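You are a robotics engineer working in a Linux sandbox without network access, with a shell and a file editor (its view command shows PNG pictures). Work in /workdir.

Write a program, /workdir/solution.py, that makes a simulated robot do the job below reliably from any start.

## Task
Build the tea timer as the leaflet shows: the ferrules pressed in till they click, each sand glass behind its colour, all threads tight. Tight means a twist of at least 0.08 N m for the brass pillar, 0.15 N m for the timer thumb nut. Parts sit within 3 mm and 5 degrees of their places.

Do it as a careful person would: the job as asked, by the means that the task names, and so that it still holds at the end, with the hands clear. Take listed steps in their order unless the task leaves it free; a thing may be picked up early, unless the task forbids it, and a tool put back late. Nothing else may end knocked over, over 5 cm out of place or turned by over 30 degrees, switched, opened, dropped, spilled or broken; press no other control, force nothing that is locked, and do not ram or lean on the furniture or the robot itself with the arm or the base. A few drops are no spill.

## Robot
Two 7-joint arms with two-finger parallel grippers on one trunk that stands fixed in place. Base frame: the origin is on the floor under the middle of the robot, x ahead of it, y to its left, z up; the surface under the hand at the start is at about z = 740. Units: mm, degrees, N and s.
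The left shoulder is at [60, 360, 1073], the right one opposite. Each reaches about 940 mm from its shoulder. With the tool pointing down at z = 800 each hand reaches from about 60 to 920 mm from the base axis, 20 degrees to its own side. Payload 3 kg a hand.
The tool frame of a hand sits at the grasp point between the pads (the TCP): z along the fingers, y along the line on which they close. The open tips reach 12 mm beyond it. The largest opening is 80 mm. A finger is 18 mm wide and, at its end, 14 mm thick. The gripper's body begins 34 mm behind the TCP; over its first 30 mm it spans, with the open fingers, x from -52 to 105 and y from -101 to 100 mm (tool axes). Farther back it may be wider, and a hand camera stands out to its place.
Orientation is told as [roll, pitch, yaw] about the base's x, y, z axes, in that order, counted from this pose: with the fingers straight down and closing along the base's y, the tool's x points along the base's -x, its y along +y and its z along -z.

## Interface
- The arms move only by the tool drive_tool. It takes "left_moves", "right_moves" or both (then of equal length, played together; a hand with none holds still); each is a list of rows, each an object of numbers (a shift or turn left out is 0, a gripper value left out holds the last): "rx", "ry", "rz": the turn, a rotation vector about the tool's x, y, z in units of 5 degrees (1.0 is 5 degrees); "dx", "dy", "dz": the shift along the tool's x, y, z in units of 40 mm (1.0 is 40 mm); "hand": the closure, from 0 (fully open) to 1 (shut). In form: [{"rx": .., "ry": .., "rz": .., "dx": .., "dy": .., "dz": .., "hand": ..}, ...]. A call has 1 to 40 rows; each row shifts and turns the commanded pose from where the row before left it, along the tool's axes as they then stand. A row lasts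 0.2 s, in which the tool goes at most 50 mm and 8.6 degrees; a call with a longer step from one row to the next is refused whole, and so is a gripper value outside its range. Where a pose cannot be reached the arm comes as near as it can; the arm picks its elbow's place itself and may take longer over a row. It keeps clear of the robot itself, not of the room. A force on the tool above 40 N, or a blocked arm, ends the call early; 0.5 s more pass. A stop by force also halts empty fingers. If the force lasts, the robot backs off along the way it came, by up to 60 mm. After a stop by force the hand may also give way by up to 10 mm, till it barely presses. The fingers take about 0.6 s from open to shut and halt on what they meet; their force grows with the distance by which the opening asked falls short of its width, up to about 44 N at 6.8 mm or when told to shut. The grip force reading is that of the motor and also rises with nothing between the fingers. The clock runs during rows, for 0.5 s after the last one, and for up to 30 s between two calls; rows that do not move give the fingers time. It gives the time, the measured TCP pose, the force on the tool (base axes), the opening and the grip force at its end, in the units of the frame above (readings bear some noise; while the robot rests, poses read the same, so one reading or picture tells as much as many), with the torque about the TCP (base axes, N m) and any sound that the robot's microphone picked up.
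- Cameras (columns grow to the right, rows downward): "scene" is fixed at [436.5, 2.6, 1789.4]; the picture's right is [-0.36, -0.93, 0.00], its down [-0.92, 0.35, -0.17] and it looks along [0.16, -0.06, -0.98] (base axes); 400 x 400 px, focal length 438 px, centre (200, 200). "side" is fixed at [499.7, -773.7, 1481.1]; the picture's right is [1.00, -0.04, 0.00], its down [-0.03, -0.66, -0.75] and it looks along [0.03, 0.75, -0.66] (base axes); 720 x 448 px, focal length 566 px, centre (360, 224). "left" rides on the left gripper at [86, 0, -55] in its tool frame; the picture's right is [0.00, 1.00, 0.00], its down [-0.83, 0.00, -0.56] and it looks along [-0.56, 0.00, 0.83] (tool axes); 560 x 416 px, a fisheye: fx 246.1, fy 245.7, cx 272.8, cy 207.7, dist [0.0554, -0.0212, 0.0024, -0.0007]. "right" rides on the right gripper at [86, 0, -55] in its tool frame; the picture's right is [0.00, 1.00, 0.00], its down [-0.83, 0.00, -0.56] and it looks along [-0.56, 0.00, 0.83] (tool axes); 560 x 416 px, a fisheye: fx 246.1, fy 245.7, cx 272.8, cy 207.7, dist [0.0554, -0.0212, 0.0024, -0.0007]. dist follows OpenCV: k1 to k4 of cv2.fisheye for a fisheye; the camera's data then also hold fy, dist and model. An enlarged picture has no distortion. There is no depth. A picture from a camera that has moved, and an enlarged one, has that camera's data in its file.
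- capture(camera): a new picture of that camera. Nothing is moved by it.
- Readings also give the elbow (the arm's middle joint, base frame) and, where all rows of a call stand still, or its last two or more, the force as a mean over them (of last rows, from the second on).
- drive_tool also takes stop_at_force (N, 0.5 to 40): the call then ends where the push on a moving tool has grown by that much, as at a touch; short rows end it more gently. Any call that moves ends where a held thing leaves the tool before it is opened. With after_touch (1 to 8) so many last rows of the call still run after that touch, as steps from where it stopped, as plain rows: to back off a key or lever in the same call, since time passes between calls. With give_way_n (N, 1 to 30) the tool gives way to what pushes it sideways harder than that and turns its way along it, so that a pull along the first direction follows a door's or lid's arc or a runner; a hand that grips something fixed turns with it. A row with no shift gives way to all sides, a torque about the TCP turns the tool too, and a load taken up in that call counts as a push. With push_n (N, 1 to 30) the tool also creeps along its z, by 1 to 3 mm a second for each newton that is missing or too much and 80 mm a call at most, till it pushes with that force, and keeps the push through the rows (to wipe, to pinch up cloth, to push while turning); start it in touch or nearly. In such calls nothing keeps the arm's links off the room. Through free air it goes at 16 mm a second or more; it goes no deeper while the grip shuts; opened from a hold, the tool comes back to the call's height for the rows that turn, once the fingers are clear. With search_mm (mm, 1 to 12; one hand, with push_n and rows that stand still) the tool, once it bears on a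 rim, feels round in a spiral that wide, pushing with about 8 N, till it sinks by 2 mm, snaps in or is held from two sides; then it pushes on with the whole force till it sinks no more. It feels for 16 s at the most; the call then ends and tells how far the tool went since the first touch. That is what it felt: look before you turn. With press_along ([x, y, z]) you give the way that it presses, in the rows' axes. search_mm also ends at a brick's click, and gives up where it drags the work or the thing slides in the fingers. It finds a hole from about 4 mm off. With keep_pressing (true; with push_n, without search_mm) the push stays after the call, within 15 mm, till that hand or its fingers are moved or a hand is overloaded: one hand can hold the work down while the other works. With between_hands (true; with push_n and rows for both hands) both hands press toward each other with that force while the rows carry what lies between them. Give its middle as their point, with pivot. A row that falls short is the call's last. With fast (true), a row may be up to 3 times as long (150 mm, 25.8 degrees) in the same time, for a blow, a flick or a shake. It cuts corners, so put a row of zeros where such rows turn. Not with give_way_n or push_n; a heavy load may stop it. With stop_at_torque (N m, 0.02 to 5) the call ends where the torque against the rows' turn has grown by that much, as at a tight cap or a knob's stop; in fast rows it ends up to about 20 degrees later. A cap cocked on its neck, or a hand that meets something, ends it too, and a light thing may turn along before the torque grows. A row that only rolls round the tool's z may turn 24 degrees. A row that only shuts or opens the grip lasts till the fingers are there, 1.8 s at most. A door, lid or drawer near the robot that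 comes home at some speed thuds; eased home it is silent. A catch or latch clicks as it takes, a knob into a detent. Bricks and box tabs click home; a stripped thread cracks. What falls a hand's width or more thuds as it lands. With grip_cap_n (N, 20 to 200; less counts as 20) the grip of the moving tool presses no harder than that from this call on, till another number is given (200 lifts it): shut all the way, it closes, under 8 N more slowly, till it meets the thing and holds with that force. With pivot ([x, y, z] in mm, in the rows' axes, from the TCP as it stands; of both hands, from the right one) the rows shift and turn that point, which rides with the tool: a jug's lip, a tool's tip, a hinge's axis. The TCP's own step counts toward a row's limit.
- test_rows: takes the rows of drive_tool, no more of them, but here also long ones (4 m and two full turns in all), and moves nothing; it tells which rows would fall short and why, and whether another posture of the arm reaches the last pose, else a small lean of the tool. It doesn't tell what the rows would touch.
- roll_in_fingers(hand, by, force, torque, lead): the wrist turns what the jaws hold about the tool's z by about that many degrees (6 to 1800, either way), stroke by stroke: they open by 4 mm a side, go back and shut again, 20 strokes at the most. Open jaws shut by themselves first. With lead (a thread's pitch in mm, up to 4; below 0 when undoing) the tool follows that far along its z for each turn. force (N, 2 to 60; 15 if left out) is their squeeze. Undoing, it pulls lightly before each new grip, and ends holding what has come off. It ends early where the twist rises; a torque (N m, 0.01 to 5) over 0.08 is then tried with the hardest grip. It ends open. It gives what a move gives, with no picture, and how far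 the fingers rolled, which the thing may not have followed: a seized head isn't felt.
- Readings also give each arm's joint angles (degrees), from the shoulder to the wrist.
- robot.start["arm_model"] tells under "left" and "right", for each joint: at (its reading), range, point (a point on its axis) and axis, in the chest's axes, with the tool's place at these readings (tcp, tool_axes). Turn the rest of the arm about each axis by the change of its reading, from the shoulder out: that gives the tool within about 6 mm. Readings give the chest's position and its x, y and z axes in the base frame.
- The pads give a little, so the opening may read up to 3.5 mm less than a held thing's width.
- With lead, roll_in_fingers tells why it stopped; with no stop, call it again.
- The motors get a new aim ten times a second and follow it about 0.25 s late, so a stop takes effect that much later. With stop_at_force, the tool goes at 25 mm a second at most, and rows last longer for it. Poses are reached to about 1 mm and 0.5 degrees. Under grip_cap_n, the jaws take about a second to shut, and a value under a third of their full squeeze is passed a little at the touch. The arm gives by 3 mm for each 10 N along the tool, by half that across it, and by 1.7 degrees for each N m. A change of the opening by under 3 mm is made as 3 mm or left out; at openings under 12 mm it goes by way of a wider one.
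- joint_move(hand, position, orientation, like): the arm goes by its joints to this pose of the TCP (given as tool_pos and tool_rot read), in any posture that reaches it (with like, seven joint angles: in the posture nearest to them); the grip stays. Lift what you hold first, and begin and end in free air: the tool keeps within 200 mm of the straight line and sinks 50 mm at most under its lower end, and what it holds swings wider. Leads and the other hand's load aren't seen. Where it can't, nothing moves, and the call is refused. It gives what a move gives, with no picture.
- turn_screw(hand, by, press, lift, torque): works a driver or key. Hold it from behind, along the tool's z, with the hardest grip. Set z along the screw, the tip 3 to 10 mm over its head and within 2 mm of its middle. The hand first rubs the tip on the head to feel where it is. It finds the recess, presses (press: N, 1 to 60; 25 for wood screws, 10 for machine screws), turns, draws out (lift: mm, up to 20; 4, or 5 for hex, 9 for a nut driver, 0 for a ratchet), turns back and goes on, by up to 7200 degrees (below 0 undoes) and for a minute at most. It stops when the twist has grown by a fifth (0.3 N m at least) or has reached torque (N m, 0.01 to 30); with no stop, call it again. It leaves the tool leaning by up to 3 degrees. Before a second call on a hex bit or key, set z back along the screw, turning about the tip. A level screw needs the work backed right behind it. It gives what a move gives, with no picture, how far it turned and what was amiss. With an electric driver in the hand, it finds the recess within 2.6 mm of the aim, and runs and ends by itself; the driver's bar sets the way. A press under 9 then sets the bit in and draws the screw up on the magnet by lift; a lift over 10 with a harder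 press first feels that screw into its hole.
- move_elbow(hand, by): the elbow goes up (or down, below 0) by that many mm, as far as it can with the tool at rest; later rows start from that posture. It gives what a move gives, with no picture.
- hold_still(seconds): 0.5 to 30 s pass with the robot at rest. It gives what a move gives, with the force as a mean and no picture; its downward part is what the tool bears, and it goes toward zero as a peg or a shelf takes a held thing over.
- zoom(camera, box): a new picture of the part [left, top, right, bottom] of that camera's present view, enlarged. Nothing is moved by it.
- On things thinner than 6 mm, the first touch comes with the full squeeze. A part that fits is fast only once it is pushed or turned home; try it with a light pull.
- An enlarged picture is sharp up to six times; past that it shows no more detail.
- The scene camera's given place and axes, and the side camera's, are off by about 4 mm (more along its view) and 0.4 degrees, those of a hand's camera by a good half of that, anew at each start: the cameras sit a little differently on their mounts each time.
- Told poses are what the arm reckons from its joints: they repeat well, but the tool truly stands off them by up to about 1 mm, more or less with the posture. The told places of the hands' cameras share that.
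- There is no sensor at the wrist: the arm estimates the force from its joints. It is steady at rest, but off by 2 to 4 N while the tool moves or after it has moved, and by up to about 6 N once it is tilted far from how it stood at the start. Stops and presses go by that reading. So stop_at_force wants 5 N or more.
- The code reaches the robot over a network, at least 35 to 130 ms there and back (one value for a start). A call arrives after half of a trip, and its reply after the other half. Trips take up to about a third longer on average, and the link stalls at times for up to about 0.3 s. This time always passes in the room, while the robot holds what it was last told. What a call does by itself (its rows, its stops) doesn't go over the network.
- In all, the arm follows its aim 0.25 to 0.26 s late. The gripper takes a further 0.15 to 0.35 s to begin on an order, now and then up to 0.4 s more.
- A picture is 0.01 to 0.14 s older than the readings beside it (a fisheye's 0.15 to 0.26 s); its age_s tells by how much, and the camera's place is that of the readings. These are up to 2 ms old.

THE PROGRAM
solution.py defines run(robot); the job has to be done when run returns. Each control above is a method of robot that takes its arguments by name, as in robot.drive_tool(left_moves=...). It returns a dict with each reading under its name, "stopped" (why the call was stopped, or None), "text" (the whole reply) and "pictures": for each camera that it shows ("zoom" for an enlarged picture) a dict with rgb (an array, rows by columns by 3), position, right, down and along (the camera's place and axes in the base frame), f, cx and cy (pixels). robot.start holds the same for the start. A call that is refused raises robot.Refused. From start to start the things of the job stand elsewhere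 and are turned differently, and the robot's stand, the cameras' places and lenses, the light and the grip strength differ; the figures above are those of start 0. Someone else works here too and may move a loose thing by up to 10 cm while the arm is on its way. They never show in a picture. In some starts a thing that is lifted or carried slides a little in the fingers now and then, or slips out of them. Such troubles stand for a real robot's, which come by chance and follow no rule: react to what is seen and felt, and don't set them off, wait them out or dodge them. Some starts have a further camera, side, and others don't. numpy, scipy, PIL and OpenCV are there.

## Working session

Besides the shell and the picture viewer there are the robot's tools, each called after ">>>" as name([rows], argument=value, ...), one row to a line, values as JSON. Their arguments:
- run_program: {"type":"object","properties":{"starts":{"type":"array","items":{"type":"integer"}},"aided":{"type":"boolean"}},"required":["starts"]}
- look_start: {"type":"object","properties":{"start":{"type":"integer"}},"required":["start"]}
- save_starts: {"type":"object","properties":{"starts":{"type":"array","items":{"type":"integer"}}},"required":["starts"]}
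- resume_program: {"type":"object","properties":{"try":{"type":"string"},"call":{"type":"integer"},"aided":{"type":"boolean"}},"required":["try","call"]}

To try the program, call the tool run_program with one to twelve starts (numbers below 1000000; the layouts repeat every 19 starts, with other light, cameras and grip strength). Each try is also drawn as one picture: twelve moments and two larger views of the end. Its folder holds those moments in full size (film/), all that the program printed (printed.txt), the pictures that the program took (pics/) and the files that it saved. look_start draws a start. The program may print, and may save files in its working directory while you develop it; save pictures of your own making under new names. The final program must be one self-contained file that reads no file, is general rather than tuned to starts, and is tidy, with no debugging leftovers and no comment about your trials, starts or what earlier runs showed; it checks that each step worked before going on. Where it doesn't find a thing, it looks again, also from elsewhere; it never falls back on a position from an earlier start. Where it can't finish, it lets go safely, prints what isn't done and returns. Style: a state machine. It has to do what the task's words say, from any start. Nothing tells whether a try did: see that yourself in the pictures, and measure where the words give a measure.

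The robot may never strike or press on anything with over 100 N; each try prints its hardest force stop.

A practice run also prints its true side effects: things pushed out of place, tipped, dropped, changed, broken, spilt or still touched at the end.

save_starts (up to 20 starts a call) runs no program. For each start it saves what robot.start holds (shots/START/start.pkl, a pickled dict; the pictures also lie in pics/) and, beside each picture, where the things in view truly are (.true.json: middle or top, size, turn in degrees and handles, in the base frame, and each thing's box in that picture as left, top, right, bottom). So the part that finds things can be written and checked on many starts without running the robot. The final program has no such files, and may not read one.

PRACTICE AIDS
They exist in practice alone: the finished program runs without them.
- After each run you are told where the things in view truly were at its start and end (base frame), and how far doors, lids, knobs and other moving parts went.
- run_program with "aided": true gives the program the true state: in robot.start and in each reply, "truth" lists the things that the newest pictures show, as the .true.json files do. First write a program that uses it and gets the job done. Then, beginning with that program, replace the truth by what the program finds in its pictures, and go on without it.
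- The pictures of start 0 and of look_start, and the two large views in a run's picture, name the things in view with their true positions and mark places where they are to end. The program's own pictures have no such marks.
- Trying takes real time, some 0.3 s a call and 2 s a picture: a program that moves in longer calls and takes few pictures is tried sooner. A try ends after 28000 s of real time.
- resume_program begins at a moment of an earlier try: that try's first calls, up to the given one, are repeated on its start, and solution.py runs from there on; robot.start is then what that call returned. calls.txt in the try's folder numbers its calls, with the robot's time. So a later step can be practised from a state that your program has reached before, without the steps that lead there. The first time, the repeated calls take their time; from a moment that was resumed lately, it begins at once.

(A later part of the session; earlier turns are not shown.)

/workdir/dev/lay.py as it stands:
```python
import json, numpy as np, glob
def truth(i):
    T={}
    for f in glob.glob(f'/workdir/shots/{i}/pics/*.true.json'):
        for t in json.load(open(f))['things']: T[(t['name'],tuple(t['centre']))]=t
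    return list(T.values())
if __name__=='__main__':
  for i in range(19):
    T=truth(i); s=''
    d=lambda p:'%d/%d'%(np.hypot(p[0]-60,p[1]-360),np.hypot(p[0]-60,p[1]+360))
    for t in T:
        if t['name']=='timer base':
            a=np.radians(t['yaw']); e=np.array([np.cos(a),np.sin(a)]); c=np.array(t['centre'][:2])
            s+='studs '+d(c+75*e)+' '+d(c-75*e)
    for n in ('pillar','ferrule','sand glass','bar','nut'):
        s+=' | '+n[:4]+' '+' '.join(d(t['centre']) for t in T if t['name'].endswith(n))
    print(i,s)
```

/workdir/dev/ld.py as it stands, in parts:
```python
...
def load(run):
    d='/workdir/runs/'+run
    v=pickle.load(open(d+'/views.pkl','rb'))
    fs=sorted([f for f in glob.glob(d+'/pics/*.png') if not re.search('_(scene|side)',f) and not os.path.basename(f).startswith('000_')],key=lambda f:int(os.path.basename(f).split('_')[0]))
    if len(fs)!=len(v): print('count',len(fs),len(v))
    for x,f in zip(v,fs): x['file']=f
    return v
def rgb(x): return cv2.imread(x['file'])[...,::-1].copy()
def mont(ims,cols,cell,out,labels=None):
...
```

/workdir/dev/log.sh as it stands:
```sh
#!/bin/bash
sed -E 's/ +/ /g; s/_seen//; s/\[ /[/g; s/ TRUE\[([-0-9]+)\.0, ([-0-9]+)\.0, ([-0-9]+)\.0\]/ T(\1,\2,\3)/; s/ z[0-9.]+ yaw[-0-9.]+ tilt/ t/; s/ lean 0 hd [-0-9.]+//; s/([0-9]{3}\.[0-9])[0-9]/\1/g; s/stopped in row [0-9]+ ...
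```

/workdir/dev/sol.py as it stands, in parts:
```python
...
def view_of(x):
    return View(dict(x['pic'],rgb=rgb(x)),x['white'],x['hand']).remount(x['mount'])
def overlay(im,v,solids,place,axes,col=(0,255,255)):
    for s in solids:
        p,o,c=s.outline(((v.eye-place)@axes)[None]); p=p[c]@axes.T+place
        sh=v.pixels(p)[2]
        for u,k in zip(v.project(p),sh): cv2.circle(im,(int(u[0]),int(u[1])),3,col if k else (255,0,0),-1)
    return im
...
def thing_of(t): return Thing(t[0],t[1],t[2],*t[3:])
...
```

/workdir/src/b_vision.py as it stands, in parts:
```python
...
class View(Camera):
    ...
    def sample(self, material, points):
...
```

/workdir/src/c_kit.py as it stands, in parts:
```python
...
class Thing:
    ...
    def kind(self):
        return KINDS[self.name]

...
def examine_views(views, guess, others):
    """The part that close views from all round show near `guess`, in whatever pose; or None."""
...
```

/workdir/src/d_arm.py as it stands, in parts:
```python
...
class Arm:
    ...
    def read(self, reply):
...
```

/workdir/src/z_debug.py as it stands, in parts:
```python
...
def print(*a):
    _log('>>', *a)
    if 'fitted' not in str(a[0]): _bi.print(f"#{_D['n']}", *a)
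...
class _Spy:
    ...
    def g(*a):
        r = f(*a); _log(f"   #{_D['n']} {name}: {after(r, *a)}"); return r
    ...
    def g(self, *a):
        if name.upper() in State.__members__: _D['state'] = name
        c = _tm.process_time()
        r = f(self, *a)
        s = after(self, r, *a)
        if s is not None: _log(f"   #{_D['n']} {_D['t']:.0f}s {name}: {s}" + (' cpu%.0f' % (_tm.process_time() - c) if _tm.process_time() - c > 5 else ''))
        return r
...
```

```bash
cd /workdir; dev/log.sh 017_start2 | cut -c1-200; cat dev/ld.py dev/p1.py
```

```text
/workdir/runs/017_start2
 #23 31s survey: base(737,-85) bar(484,-187) pilla(742,-371) pilla(768,-295) ferru(508,151) ferru(639,85) ferru(535,-0) green(767,195) red g(791,245) yello(743,149) nut(606,-385) nut(493,-60) board(75
 #49 calibrate: [0.92 1.68 2.35 -0.18 0.22 -0.02] rms 0.20 [732.7 -81.99] 149.8 T(732,-83,756) t0
 #76 calibrate: [-0.49 -0.91 2.48 0.04 0.16 0.01] rms 0.17 [732.2 -82.1] 149.4 T(732,-83,756) t0
 #76 128s calibrate: CHOOSE
 #76 128s choose: pillar -78.0 right cost 2 angles [0. 0. 25.] open 32
 #80 standing: pillar mid[766.9 -297.4 804.1] z750.1 T(767,-298,804) t0 sc0.82
 #88 base: [731.7 -81.85] 149.5 sc0.94 T(732,-83,756) z740.0 yaw149
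 #90 held: foot [0.06 0. 80.58] -> [-0.41 -0.12 80.22] turn [0.04 -0.13 0. ] gap 17.4 mid[797.2 -128.0 956.3] sc0.86,0.88 T(797,-128,956) t1
 #93 base: [731.8 -81.71] 149.5 sc0.89 T(732,-83,756) z740.0 yaw149
 asked [0.05 -0.32 -6.68] got [-0.3 -0.7 -6.5] ang [0.26 -0.23 -0.22]
 asked [0.33 -0.11 -0.18] got [0. -0.1 -0.3] ang [0. 0.1 -0. ]
 asked [0.44 0.08 0.12] got [-0.1 0. 0. ] ang [0. 0. 0.]
 asked [0.54 0.08 0.12] got [1.3 0.7 -1.1] ang [0. 0. 0.]
 #98 161s bring: miss [-0.98 -0.01 1.22] off [0.98 -0. ] lean 0.3
 #99 163 drive p[796.3, -127.2, 846.9] F[0.8, -0.1, 3.5] gap 17.4 TOUCH row 8 
 #100 164s insert: INSPECT
 #105 base: [731.8 -81.9 ] 149.5 sc0.87 T(732,-83,756) z740.0 yaw149
 #105 sunk: pillar mid[796.3 -126.9 820.1] z766.1 T(796,-127,820) t0 sc0.87
 #105 168s inspect: SCREW right
 #109 236 roll_ p[795.5, -127.0, 844.2] F[0.1, 1.4, 1.3] gap 28.6 1030.0 
 #110 280 roll_ p[795.6, -126.9, 843.1] F[-0.8, 1.0, 0.4] gap 28.6 389.0 TIGHT 
 #115 base: [731.1 -81.91] 149.6 sc0.88 T(731,-83,756) z740.0 yaw149
 #115 sunk: pillar mid[795.6 -126.9 816.1] z762.2 T(796,-128,816) t0 sc0.88
>> pillar fitted
 #115 285s inspect: CHOOSE right
 #115 285s choose: pillar 78.0 right cost 0 angles [0. 0. 20.] open 32
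 #119 standing: pillar mid[740.9 -373.1 803.9] z749.9 T(741,-373,804) t0 sc0.81
 #127 base: [731.9 -82.25] 149.6 sc0.96 T(731,-83,756) z740.0 yaw149
 #129 held: foot [-0.29 -0. 81.35] -> [-0.52 0.52 81.37] turn [-0.29 -0.17 -0. ] gap 17.3 mid[661.7 -47.29 956.5] sc0.87,0.88 T(661,-48,957) t0
 #132 base: [732.1 -81.94] 149.4 sc0.98 T(731,-83,756) z740.0 yaw149
 asked [0.33 0.29 -5.73] got [0. 0.1 -5.5] ang [-0.01 0.13 -0.06]
 asked [0.44 0.34 -0.23] got [0.5 0.8 -0.3] ang [0. 0. -0.]
 asked [-0.06 -0.46 0.07] got [0. 0. 0.1] ang [0. 0. 0.]
 asked [-0.06 -0.46 -0.03] got [0.4 -1.2 -0.6] ang [0. 0. -0.]
 #137 314s bring: miss [0.26 -0.83 0.58] off [-0.27 -0.83] lean 0.1
 #138 317 drive p[661.3, -48.0, 847.6] F[-0.2, -0.1, 4.4] gap 17.3 TOUCH row 8 
 #139 318s insert: INSPECT
 #144 base: [732.2 -82.24] 149.8 sc0.92 T(731,-83,756) z740.0 yaw149
 #144 sunk: pillar mid[661.8 -47.97 819.4] z765.4 T(661,-48,820) t0 sc0.92
 #144 322s inspect: SCREW right
 #148 390 roll_ p[661.6, -48.5, 844.6] F[0.6, -0.9, 1.3] gap 28.6 1050.0 
 #149 441 roll_ p[661.1, -49.2, 843.3] F[-1.8, 1.7, 1.8] gap 28.3 363.0 TIGHT 
 #154 base: [732.7 -82.43] 149.8 sc0.94 T(732,-83,756) z740.0 yaw150
 #154 sunk: pillar mid[662.0 -48.53 816.1] z762.2 T(662,-49,816) t0 sc0.94
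>> pillar fitted
 #154 445s inspect: CHOOSE right
 #154 445s choose: ferrule -37 right cost 28 angles [0. 0. 70.] open 40
 #158 standing: ferrule mid[506.3 151.6 749.6] z740.6 T(506,151,749) t0 sc0.82
 #166 base: [732.0 -82.61] 149.8 sc1.00 T(732,-83,756) z740.0 yaw150
 #168 held: foot [0.23 -0. 20.38] -> [0.92 -0.3 20.16] turn [0.06 0.61 -0. ] gap 26.0 mid[762.2 -105.9 912.2] sc0.88,0.87 T(762,-106,911) t0
 #171 base: [731.4 -82.36] 149.4 sc0.66 T(732,-83,756) z740.0 yaw150
 asked [0.33 0.24 -5.34] got [0.6 0.4 -5.6] ang [-0.16 -0.19 -0.14]
 asked [-0.21 -0.22 0.27] got [0.2 0. 0.8] ang [0. 0. 0.]
 asked [-0.41 -0.22 -0.53] got [-0.6 -1.1 -0.4] ang [0. 0. -0.1]
 asked [0.19 0.89 -0.13] got [0.3 1. -0.5] ang [0.1 -0. 0.1]
 #176 479s bring: miss [0.11 -0.09 0.36] off [-0.1 -0.09] lean 0.2
 #177 481 drive p[760.1, -106.6, 780.7] F[1.3, -1.6, 2.4] gap 26.0 TOUCH row 6 
 #179 484s insert: INSPECT
 #184 base: [731.6 -82.44] 149.7 sc0.98 T(732,-83,756) z740.0 yaw150
 #184 sunk: ferrule mid[760.7 -106.3 765.7] z756.7 T(761,-107,765) t0 sc0.98
 #184 490s inspect: PRESS right
 #188 499 drive p[762.5, -106.8, 786.7] F[-1.0, 1.0, 4.7] gap 0.0 TOUCH row 14 
 #190 503 drive p[760.9, -106.9, 785.6] F[-1.5, -0.7, 7.3] gap 0.0 TOUCH row 13 ['heard: snap']
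 #196 base: [731.9 -82.66] 149.8 sc0.98 T(732,-83,756) z740.0 yaw150
 #196 sunk: ferrule mid[761.1 -106.6 764.5 ] z755.5 T(761,-107,764) t0 sc0.98
>> ferrule fitted
 #196 511s inspect: CHOOSE right
 #196 511s choose: ferrule 0 right cost 12 angles [0. 0. 60.] open 40
 #201 standing: ferrule mid[636. 86.27 749.7] z740.8 T(636,86,749) t0 sc0.82
 #209 base: [732.2 -82.41] 149.8 sc0.93 T(732,-83,756) z740.0 yaw150
 #211 held: foot [0.44 0. 20.53] -> [1.02 0.56 20.59] turn [-0.09 0.72 0. ] gap 25.7 mid[729.3 -86.3 912.3] sc0.94,0.93 T(729,-87,912) t0
 #214 base: [732.6 -82.85] 150.0 sc0.96 T(732,-83,756) z740.0 yaw150
 asked [0.32 -0.65 -6.2 ] got [0.5 -1. -6.6] ang [0.09 0.22 -0.13]
 asked [-0.18 0.26 0.4 ] got [0. 0. 0.] ang [0. 0. 0.]
 asked [-0.18 0.26 0.4 ] got [-0.4 0. 1.1] ang [0. 0. 0.]
 asked [0.22 0.26 -0.7 ] got [-0.5 0.6 -1.5] ang [0. 0. -0.]
 #219 547s bring: miss [0.62 -0.51 0.79] off [-0.61 -0.51] lean 0.2
 #220 549 drive p[729.7, -88.7, 781.4] F[-0.9, 0.6, 2.2] gap 25.7 TOUCH row 6 
 #221 550 drive p[729.6, -88.6, 781.3] F[0.5, 0.5, 2.9] gap 25.7 TOUCH row 4 
 asked [-1. 0.75 -1.9 ] got [-1.1 0.6 -2.2] ang [-0.31 -0.08 0.47]
 asked [0.2 0.23 0.3 ] got [0.1 0. 0.1] ang [0. 0. -0.1]
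 asked [0.09 0.23 0.2 ] got [0.2 0.3 1.1] ang [0. 0. -0.]
 #225 554s bring: miss [0.01 0.12 -0.9 ] off [-1.02 0.13] lean 0.3
 #226 556 drive p[729.4, -88.2, 777.3] F[-0.2, -1.2, 2.8] gap 25.7 TOUCH row 8 
 #227 557s insert: INSPECT
 #232 base: [732.5 -82.21] 149.6 sc0.92 T(732,-83,756) z740.0 yaw150
 #232 sunk: ferrule mid[729.4 -87.45 766.3] z757.4 T(729,-88,765) t0 sc0.92
 #232 565s inspect: PRESS right
 #236 574 drive p[729.7, -88.3, 786.8] F[-1.5, -0.4, 3.1] gap 0.0 TOUCH row 14 
 #238 578 drive p[730.2, -88.0, 786.7] F[-1.4, 0.7, 4.6] gap 0.0 TOUCH row 13 
 #240 580 drive p[730.8, -86.1, 785.6] F[-2.0, -1.3, 6.5] gap 0.1 the force on the tool passed its limit at 40 N ['heard: snap']
 #246 base: [732.6 -82.37] 149.5 sc0.93 T(732,-83,756) z740.0 yaw150
 #246 sunk: ferrule mid[729.4 -87.74 764.9] z755.9 T(729,-88,764) t0 sc0.93
>> ferrule fitted
 #246 588s inspect: CHOOSE right
 #246 588s choose: ferrule 37 right cost 28 angles [0. 0. 40.] open 40
 #251 standing: ferrule mid[534.9 -1.4 749.6] z740.6 T(535,-2,749) t0 sc0.79
 #259 base: [732.2 -82.58] 149.2 sc0.95 T(732,-83,756) z740.0 yaw150
 #261 held: foot [-0.81 -0. 20.79] -> [-0.27 0.34 20.59] turn [-0.05 0.73 0. ] gap 25.9 mid[697.4 -68.52 911.3] sc0.89,0.85 T(697,-69,911) t0
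 #264 base: [733.0 -82.85] 149.8 sc0.74 T(732,-83,756) z740.0 yaw150
 asked [-0.12 1.13 -5.62] got [-0.1 1.6 -5.3] ang [-0.15 0.33 -0.06]
 asked [0.09 -0.54 -0.31] got [-0.1 0. 0.1] ang [-0.1 -0. 0. ]
 asked [0.22 -0.52 -0.41] got [0.1 -0.9 -0.4] ang [0.1 0. 0. ]
 asked [0.09 0.36 -0.01] got [-0.1 0. -0.2] ang [-0.1 -0. 0. ]
 #269 622s bring: miss [-0.19 -0.4 0.19] off [0.19 -0.4 ] lean 0.4
 #270 624 drive p[697.7, -68.9, 781.9] F[0.8, 0.0, 1.3] gap 25.9 TOUCH row 6 
 #271 625 drive p[697.5, -68.9, 781.8] F[0.1, 0.8, 1.3] gap 25.9 TOUCH row 4 
 asked [-0.79 0.65 -2.52] got [-1.2 0.6 -2.8] ang [0.45 0.03 0.44]
 asked [0.29 -0.06 0.28] got [0.2 -0.2 0. ] ang [0. 0. -0.]
 #274 628s bring: miss [-0.07 -0.15 0.28] off [-0.93 -0.15] lean 0.4
 #275 630 drive p[697.2, -68.6, 781.8] F[0.6, 1.8, 0.4] gap 25.9 TOUCH row 7 
 #276 631 drive p[697.1, -68.5, 781.7] F[0.8, 2.9, 0.7] gap 25.9 TOUCH row 4 
 asked [1.05 -1.3 -1.62] got [1.6 -0.8 -1.8] ang [-0.05 -0.17 -0.06]
 asked [-0.57 -0.44 0.18] got [-0.3 -1. 0.7] ang [0. 0. -0.]
 asked [-0.27 0.56 -0.52] got [-0.4 1.1 -0.4] ang [0. 0. 0.]
 asked [0.13 -0.54 -0.12] got [-0.1 -1.2 -0.6] ang [0. 0. 0.]
 #281 635s bring: miss [-0.41 -0.56 0.49] off [1.42 -0.57] lean 0.2
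 #282 637 drive p[697.7, -69.3, 781.7] F[0.3, -2.6, 1.9] gap 25.9 TOUCH row 6 
 #283 638 drive p[697.6, -69.5, 781.7] F[-0.9, -0.5, 2.5] gap 25.9 TOUCH row 4 
 asked [-1.46 0.02 -2.12] got [-1.5 -0.3 -2.1] ang [-0.05 -0.17 -0.06]
 asked [0.02 0.38 -0.02] got [0.1 -0.1 0.1] ang [0. 0. 0.]
 asked [-0.08 0.48 -0.12] got [-0.9 0.6 -0.4] ang [0. 0. -0.]
 asked [0.82 -0.12 0.28] got [1.4 0.4 -0.2] ang [0. 0. 0.]
 #288 643s bring: miss [0.11 0.77 0.48] off [-0.1 -0.13] lean 0.2
 #289 645 drive p[697.3, -69.4, 781.3] F[0.2, 0.2, -1.1] gap 25.9 TOUCH row 8 
 #290 646 drive p[696.6, -69.3, 777.8] F[-0.3, 1.8, -0.9] gap 25.9 TOUCH row 5 
 #291 648s insert: INSPECT
 #296 base: [732.7 -82.46] 149.9 sc0.94 T(732,-83,756) z740.0 yaw150
 #296 sunk: ferrule mid[697.4 -69.13 766.2] z757.3 T(697,-70,765) t0 sc0.94
 #296 654s inspect: PRESS right
 #300 663 drive p[698.7, -68.9, 787.0] F[-0.7, 0.7, 5.2] gap 0.0 TOUCH row 13 
 #302 667 drive p[698.8, -68.5, 785.6] F[-1.0, 0.8, 3.1] gap 10.0 the force on the tool passed its limit at 40 N ['heard: snap']
 #308 base: [732.7 -82.55] 149.9 sc0.93 T(732,-83,756) z740.0 yaw150
 #308 sunk: ferrule mid[697.5 -69.22 764.8] z755.8 T(697,-70,764) t0 sc0.93
>> ferrule fitted
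 #308 675s inspect: CHOOSE right
 #308 675s choose: green glass -37 left cost 9 angles [0. -22. -100.] open 34
 #314 standing: green glass mid[762.5 197.6 791.4] z746.4 T(762,198,791) t0 sc0.96
 #322 base: [731.5 -83.33] 149.4 sc0.90 T(732,-83,756) z740.0 yaw150
 #324 held: foot [30.97 0. 75.16] -> [30.98 0.43 75.33] turn [-0.07 0.08 0. ] gap 19.8 mid[762.0 -106.9 948.1] sc0.82,0.83 T(762,-107,948) t0
 #327 base: [732.3 -83.37] 150.0 sc0.91 T(732,-83,756) z740.0 yaw150
 asked [0.54 -0.06 -5.65] got [1.3 -0.2 -5.6] ang [0.07 -0.02 -0.19]
 asked [-0.85 0.11 -0.05] got [-1. 0.6 0. ] ang [0. 0. 0.]
 asked [0.15 -0.49 -0.05] got [0. -0.1 -0.2] ang [0. 0. 0.]
 asked [0.15 -0.39 0.15] got [-0.6 -0.8 1.1] ang [0. 0. -0.]
 #332 713s bring: miss [-0.2 -0.84 -0.94] off [-0.17 -0.83] lean 0.1
 #333 715 drive p[761.4, -108.1, 852.6] F[-1.2, 0.2, -0.6] gap 19.8 TOUCH row 9 
 #334 718 drive p[761.0, -108.2, 840.6] F[-1.4, 0.1, 0.8] gap 19.8 TOUCH row 11 
 #335 720s insert: INSPECT
 #341 base: [732.0 -82.36] 149.8 sc0.79 T(732,-83,756) z740.0 yaw150
 #341 sunk: green glass mid[761.1 -106.5 805.2] z760.3 T(760,-107,804) t0 sc0.79
>> green glass fitted
 #341 732s inspect: CHOOSE right
 #341 732s choose: yellow glass 0 left cost 6 angles [0. -12. -30.] open 34
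 #347 standing: yellow glass mid[739.3 148.3 791.4] z746.4 T(739,148,791) t0 sc0.99
 #355 base: [732.2 -82.95] 150.0 sc0.92 T(732,-83,756) z740.0 yaw150
 #357 held: foot [16.93 0. 80.52] -> [17.72 0.45 80.51] turn [0.01 0.49 -0. ] gap 19.9 mid[729.2 -86.7 948.2] sc0.74,0.78 T(729,-87,948) t1
 #360 base: [732.5 -83.07] 150.0 sc0.92 T(732,-83,756) z740.0 yaw150
 asked [-0.05 0.06 -5.46] got [-0.1 0.2 -4.8] ang [-0.01 -0.31 0.11]
 asked [-0.19 0.23 -0.66] got [0.1 -0.1 -1.3] ang [0. 0. 0.]
 asked [-0.29 0.33 0.64] got [0.1 0. 0.2] ang [0. 0. -0.]
 asked [-0.39 0.33 0.44] got [-0.5 0.5 0.3] ang [-0.2 0.3 -0. ]
 #365 771s bring: miss [0.65 -0.27 0. ] off [-0.63 -0.27] lean 0.2
 #367 776s insert: INSPECT
 #373 base: [732.4 -82.38] 149.8 sc0.90 T(732,-83,756) z740.0 yaw150
 #373 sunk: yellow glass mid[728.8 -87.63 805.8] z760.9 T(729,-89,804) t0 sc0.98
>> yellow glass fitted
 #373 788s inspect: CHOOSE right
 #373 788s choose: red glass 37 left cost 2 angles [0. 0. -30.] open 34
 #379 standing: red glass mid[786.2 247.8 791.3] z746.3 T(786,248,791) t0 sc0.99
 #387 base: [732.4 -82.81] 149.9 sc0.95 T(732,-83,756) z740.0 yaw150
 #389 held: foot [-0.54 0. 82.38] -> [-0.21 0.57 81.93] turn [-0.03 -0.23 -0. ] gap 19.9 mid[697.9 -68.6 946.6] sc0.85,0.86 T(698,-69,946) t0
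 #392 base: [732.8 -82.95] 149.9 sc0.97 T(732,-83,756) z740.0 yaw150
 asked [0.35 0.19 -5.37] got [0.6 0.6 -5. ] ang [-0.17 -0.03 0.14]
 asked [-0.15 -0.18 -0.37] got [-0.1 -0.2 0.5] ang [0. 0. 0.]
 #395 823s bring: miss [-0.05 0.01 -0.87] off [0.05 0.02] lean 0.2
 #396 827 drive p[697.8, -69.6, 841.8] F[0.6, 1.6, 0.7] gap 19.9 TOUCH row 15 
 #397 828s insert: INSPECT
 #403 base: [732.5 -82.72] 149.8 sc0.93 T(732,-83,756) z740.0 yaw150
 #403 sunk: red glass mid[697.2 -69.19 805.4] z760.5 T(697,-70,804) t0 sc0.93
>> red glass fitted
 #403 841s inspect: CHOOSE right
 #403 841s choose: bar 0 right cost 4 angles [0. 0. -18.56] open 50
 #406 base: [732.3 -82.3] 149.8 sc0.93 T(732,-83,756) z740.0 yaw150
 #410 standing: bar mid[483.4 -184.5 747.7] z740.2 T(484,-185,747) t0 sc0.94
 #418 glasses: True [0.99, 1.0, 0.91]
 #420 held: foot [0.73 0. 13.58] -> [0.35 0.09 13.6 ] turn [-0.01 -0.38 0.03] gap 35.8 mid[694.0 -147.2 909.9 ] sc0.65,0.65 T(694,-148,910) t0
 asked [-0.58 1.11 -5.6 ] got [-0.2 1.4 -5. ] ang [0.01 0.02 -0.29]
 asked [-0.38 -0.29 -0.6 ] got [-0.5 -0.4 -0.4] ang [0. 0. -0.]
 #423 871s bring: miss [0.05 -0.15 -0.2 ] off [-0.05 -0.15] lean 0.0
 #425 878s insert: INSPECT
 #430 base: [732.2 -82.42] 149.5 sc0.37 T(732,-83,756) z740.0 yaw150
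 #430 sunk: bar mid[729.1 -87.49 851.1] z843.7 T(729,-88,852) t0 sc0.74
>> bar fitted
 #430 881s inspect: CHOOSE right
 #430 881s choose: nut -78.0 right cost 5 angles [0. 0. 55.] open 35
 #434 standing: nut mid[492.6 -61.6 748.6] z740.2 T(493,-62,748) t0 sc0.85
 #442 base: [731.7 -82.59] 149.8 sc0.91 T(732,-83,756) z740.0 yaw150
 #444 held: foot [0.33 0. 15.53] -> [0.87 0.23 15.43] turn [-0.01 0.15 -0. ] gap 20.9 mid[796.9 -125.9 910.4] sc0.77,0.57 T(797,-127,910) t0
 #447 base: [731.6 -82.56] 149.9 sc0.91 T(732,-83,756) z740.0 yaw150
 asked [0.2 -0.95 -6.07] got [0.5 -1.5 -5.8] ang [0.21 0.15 0.16]
 asked [-0.32 0.49 -0.27] got [-0.9 0.8 -0.1] ang [0. 0. 0.]
 asked [0.58 -0.31 -0.17] got [0.9 -0.9 -0.4] ang [-0.1 0. 0. ]
 asked [-0.3 0.6 0.23] got [-0.3 1.9 -0.1] ang [0. 0. -0.]
 #452 912s bring: miss [1. 0.83 0.33] off [-1. 0.83] lean 0.2
 #453 914 drive p[796.3, -127.7, 880.9] F[-0.3, 1.3, 2.2] gap 20.9 TOUCH row 8 
 #454 915s insert: INSPECT
 #459 base: [731.9 -82.47] 149.8 sc0.79 T(732,-83,756) z740.0 yaw150
 #459 sunk: nut mid[796.4 -126.7 873.3] z864.9 T(796,-128,873) t0 sc0.89
 #459 919s inspect: SCREW right
 #463 985 roll_ p[796.7, -127.4, 879.8] F[-0.2, -2.2, -1.0] gap 34.1 940.0 
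 #464 1046 roll_ p[796.2, -128.3, 877.3] F[-1.6, 0.5, -0.3] gap 34.1 900.0 
 #465 1108 roll_ p[796.2, -128.4, 876.4] F[0.5, 0.1, 1.2] gap 33.9 633.0 TIGHT 
 #470 base: [731.8 -83.28] 150.2 sc0.77 T(732,-84,756) z740.0 yaw150
 #470 sunk: nut mid[796.4 -127.2 867.6] z859.1 T(796,-128,867) t0 sc0.88
>> nut fitted
 #470 1112s inspect: CHOOSE right
 #470 1112s choose: nut 78.0 right cost 2 angles [0. 0. 15.] open 35
 #474 standing: nut mid[604.6 -384.0 748.5] z740.1 T(605,-384,748) t0 sc0.89
 #482 base: [732.6 -82.97] 150.1 sc0.99 T(732,-84,756) z740.0 yaw150
 #484 held: foot [0.27 0. 16.03] -> [0.64 0.71 15.97] turn [-0.08 0.02 -0. ] gap 21.1 mid[662.6 -48.73 910.3] sc0.75,0.67 T(663,-50,910) t1
 #487 base: [732.4 -83.31] 150.1 sc1.00 T(732,-84,756) z740.0 yaw150
 asked [-0.27 0.34 -5.23] got [-1.1 0.5 -5.4] ang [-0.42 0.22 0.02]
 asked [0.96 -0.13 0.18] got [1. -0.7 1.1] ang [0.1 0. -0. ]
 asked [-0.06 0.55 -0.93] got [0.5 1. -1.3] ang [0. 0. 0.]
 asked [-0.56 -0.45 0.37] got [-0.5 -1. 0.8] ang [0. 0. -0.]
 #492 1141s bring: miss [-0.46 -0.31 -0.43] off [0.46 -0.31] lean 0.4
 #493 1143 drive p[661.1, -50.5, 880.8] F[-3.5, -0.4, 1.0] gap 21.1 TOUCH row 8 
 #494 1144s insert: INSPECT
 #499 base: [732.4 -83.56] 150.4 sc0.97 T(732,-84,756) z740.0 yaw150
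 #499 sunk: nut mid[661.4 -50.37 873.0] z864.6 T(661,-51,873) t0 sc0.97
 #499 1148s inspect: SCREW right
 #503 1215 roll_ p[661.1, -51.2, 878.1] F[-0.4, -0.3, -0.4] gap 34.2 950.0 
 #504 1276 roll_ p[661.3, -50.4, 876.2] F[-0.2, -0.1, 0.6] gap 34.2 900.0 
 #505 1336 roll_ p[661.1, -50.7, 875.1] F[-1.3, -1.7, 0.6] gap 33.9 544.0 TIGHT 
 #510 base: [732.5 -83.29] 150.4 sc0.97 T(732,-84,756) z740.0 yaw150
 #510 sunk: nut mid[661.6 -49.79 867.3] z858.9 T(661,-50,867) t0 sc0.97
>> nut fitted
 #510 1343s inspect: CHOOSE right
 #510 1343s choose: FINISH
>> the tea timer is built
>> END t=1349 undone 0 surveys 1 mem 226MB
import pickle, glob, re, cv2, numpy as np, os
def load(run):
    d='/workdir/runs/'+run
    v=pickle.load(open(d+'/views.pkl','rb'))
    fs=sorted([f for f in glob.glob(d+'/pics/*.png') if not re.search('_(scene|side)',f) and not os.path.basename(f).startswith('000_')],key=lambda f:int(os.path.basename(f).split('_')[0]))
    if len(fs)!=len(v): print('count',len(fs),len(v))
    for x,f in zip(v,fs): x['file']=f
    return v
def rgb(x): return cv2.imread(x['file'])[...,::-1].copy()
def mont(ims,cols,cell,out,labels=None):
    rows=[];o=[]
    for i,im in enumerate(ims):
        h,w=im.shape[:2]; s=cell/w
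        im=cv2.resize(np.ascontiguousarray(im[...,::-1]),(cell,int(h*s)),interpolation=cv2.INTER_CUBIC if s>1 else cv2.INTER_AREA)
        if labels: cv2.putText(im,str(labels[i]),(3,14),0,0.45,(255,0,255),1)
        o.append(im)
    for i in range(0,len(o),cols):
        r=o[i:i+cols]; H=max(a.shape[0] for a in r)
        row=np.zeros((H,cols*cell,3),np.uint8)
        for j,a in enumerate(r): row[:a.shape[0],j*cell:(j+1)*cell]=a
        rows.append(row)
    cv2.imwrite('/workdir/view/'+out,np.vstack(rows))
import time,pickle,sys
exec(open('/workdir/dev/sol.py').read())
from lay import truth
class FakeRobot: pass
def tname(t):
    n=t['name'].split(); return n[0]+' glass' if n[-1]=='glass' else n[-1]
def world(i):
    st=pickle.load(open(f'/workdir/shots/{i}/start.pkl','rb')); r=FakeRobot(); r.start=st
    arms=[Arm(r,s) for s in('right','left')]; T=[]
    for t in truth(i)+truth(i+19):
        n=tname(t)
        if n in KINDS and n!='leaflet' and not any(x.name==n and apart(x.place,t['centre'])<5 for x in T): T.append(Thing(n,at_height(t['centre'],KINDS[n].rest),about_z(t['yaw'])))
    p,a,_=laid_out([View(st['pictures']['scene'])],'leaflet')[0]; T.append(Thing('leaflet',p,a))
    base=[t for t in T if t.name=='base'][0]; T.remove(base)
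    return arms,base,T
tl=lambda p:-tool_angles(p.hold.axes.T,0)[1]
if __name__=='__main__':
  for i in range(19):
    arms,base,loose=world(i); fitted=[]; t0=time.time()
    s='d%s leaf%s'%([round(apart(a.shoulder,base.place)) for a in arms],loose[-1].place[:2].round())
    if not can_build(arms,leaflet_steps(),base,loose):
        m=plan_base_move(arms,leaflet_steps(),base,loose)
        s+=' MOVE '+(str((m[0].side,round(m[1]),(m[2].place-base.place)[:2],wrap(m[2].yaw-base.yaw),m[3])) if m else 'none')+' %.1fs\n  '%(time.time()-t0)
        if m: base=m[2]
    for step in leaflet_steps():
        p=plan_transfer(arms,step,base,loose,fitted)
        if p is None: s+=f' {step.name[:3]}:--'; loose.remove([t for t in loose if t.name==step.name][0])
        else: s+=f' {step.name[:1]}:{p.arm.side[0]}{p.cost:.0f}'+(f't{tl(p):.0f}' if abs(tl(p))>1 else '')+(f's{p.hold.foot[0]:.0f}' if step.name=='bar' and abs(p.hold.foot[0])>10 else ''); loose.remove(p.thing)
        fitted.append(step.on(base))
    print(i,s,'%.1fs'%(time.time()-t0))
```

```bash
cd /workdir; grep -rn "search_mm" src_v1 dev runs/*/calls.txt 2>/dev/null | cut -c1-200 | head; ls runs/017_start2 | head -20; ls runs/014_start1; for r in 013_start1 013_start17 013_start5 013_start8 014_start1 015_start2 016_start2; do echo $r; grep -c "" runs/$r/log.txt; grep -E "bring|insert" runs/$r/log.txt | cut -c1-120 | head -30; done | head -120
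```

```text
dev/e1.py:22:    R.drive([{}]*5,log='search',push_n=8,search_mm=4)
calls.txt
film
film.png
log.txt
pics
printed.txt
solution.py
views.pkl
calls.txt
film
film.png
pics
printed.txt
solution.py
013_start1
013_start17
013_start5
013_start8
014_start1
015_start2
56
016_start2
210
   #98 158s bring: miss [-0.92  0.57 -0.23] off [0.91 0.58] lean 0.4
   #100 162s insert: INSPECT
   #135 311s bring: miss [ 0.03 -0.01  0.28] off [-0.03 -0.01] lean 0.3
   #137 315s insert: INSPECT
   #174 468s bring: miss [0.11 0.55 0.54] off [-0.11  0.55] lean 0.1
   #177 473s insert: INSPECT
   #217 536s bring: miss [ 0.3  -0.07 -0.38] off [-0.3  -0.08] lean 0.1
   #219 539s insert: INSPECT
   #261 603s bring: miss [0.11 0.45 0.2 ] off [-0.11  0.45] lean 0.3
   #263 607s insert: INSPECT
   #304 669s bring: miss [ 0.06  0.78 -0.22] off [-0.14  0.78] lean 0.2
   #306 674s insert: INSPECT
   #336 726s bring: miss [0.1  0.49 0.14] off [-0.07  0.49] lean 0.4
   #338 731s insert: INSPECT
   #365 778s bring: miss [0.07 0.04 0.36] off [-0.07  0.04] lean 0.1
   #367 783s insert: INSPECTgrep: runs/013_start1/log.txt: No such file or directory
grep: runs/013_start1/log.txt: No such file or directory
grep: runs/013_start17/log.txt: No such file or directory
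grep: runs/013_start17/log.txt: No such file or directory
grep: runs/013_start5/log.txt: No such file or directory
grep: runs/013_start5/log.txt: No such file or directory
grep: runs/013_start8/log.txt: No such file or directory
grep: runs/013_start8/log.txt: No such file or directory
grep: runs/014_start1/log.txt: No such file or directory
grep: runs/014_start1/log.txt: No such file or directory
```

```bash
cd /workdir; cat > dev/ex2.py <<'E'
exec(open('/workdir/dev/sol.py').read())
run=sys.argv[1]; n0=int(sys.argv[2])
X=[x for x in load(run) if x['state']=='examine']
for i in range(0,len(X)-3,4):
    xs=X[i:i+4]
    if xs[-1]['n']!=n0: continue
    views=[view_of(x) for x in xs]; g=thing_of(xs[0]['stray']); others=[thing_of(t) for t in xs[0]['things']]
    r=examine_views(views,g,others); print(g.middle,r and r.middle,views[0].white)
    ims=[overlay(rgb(x),v,r.kind.whole,r.place,r.axes) if r else rgb(x) for x,v in zip(xs,views)]
    m=g.kind.whole[0].material
    for v in views: v.sample(m,g.place[None])
    ims+=[np.repeat((v.maps[m]*255).astype(np.uint8)[...,None],3,-1) for v in views]
    mont(ims,4,330,'ex2.png')
E
python dev/ex2.py 017_start7 851
```

```text
[609.66 197.12 752.  ] [609.   196.63 750.32] [5.58 0.   0.  ]
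```

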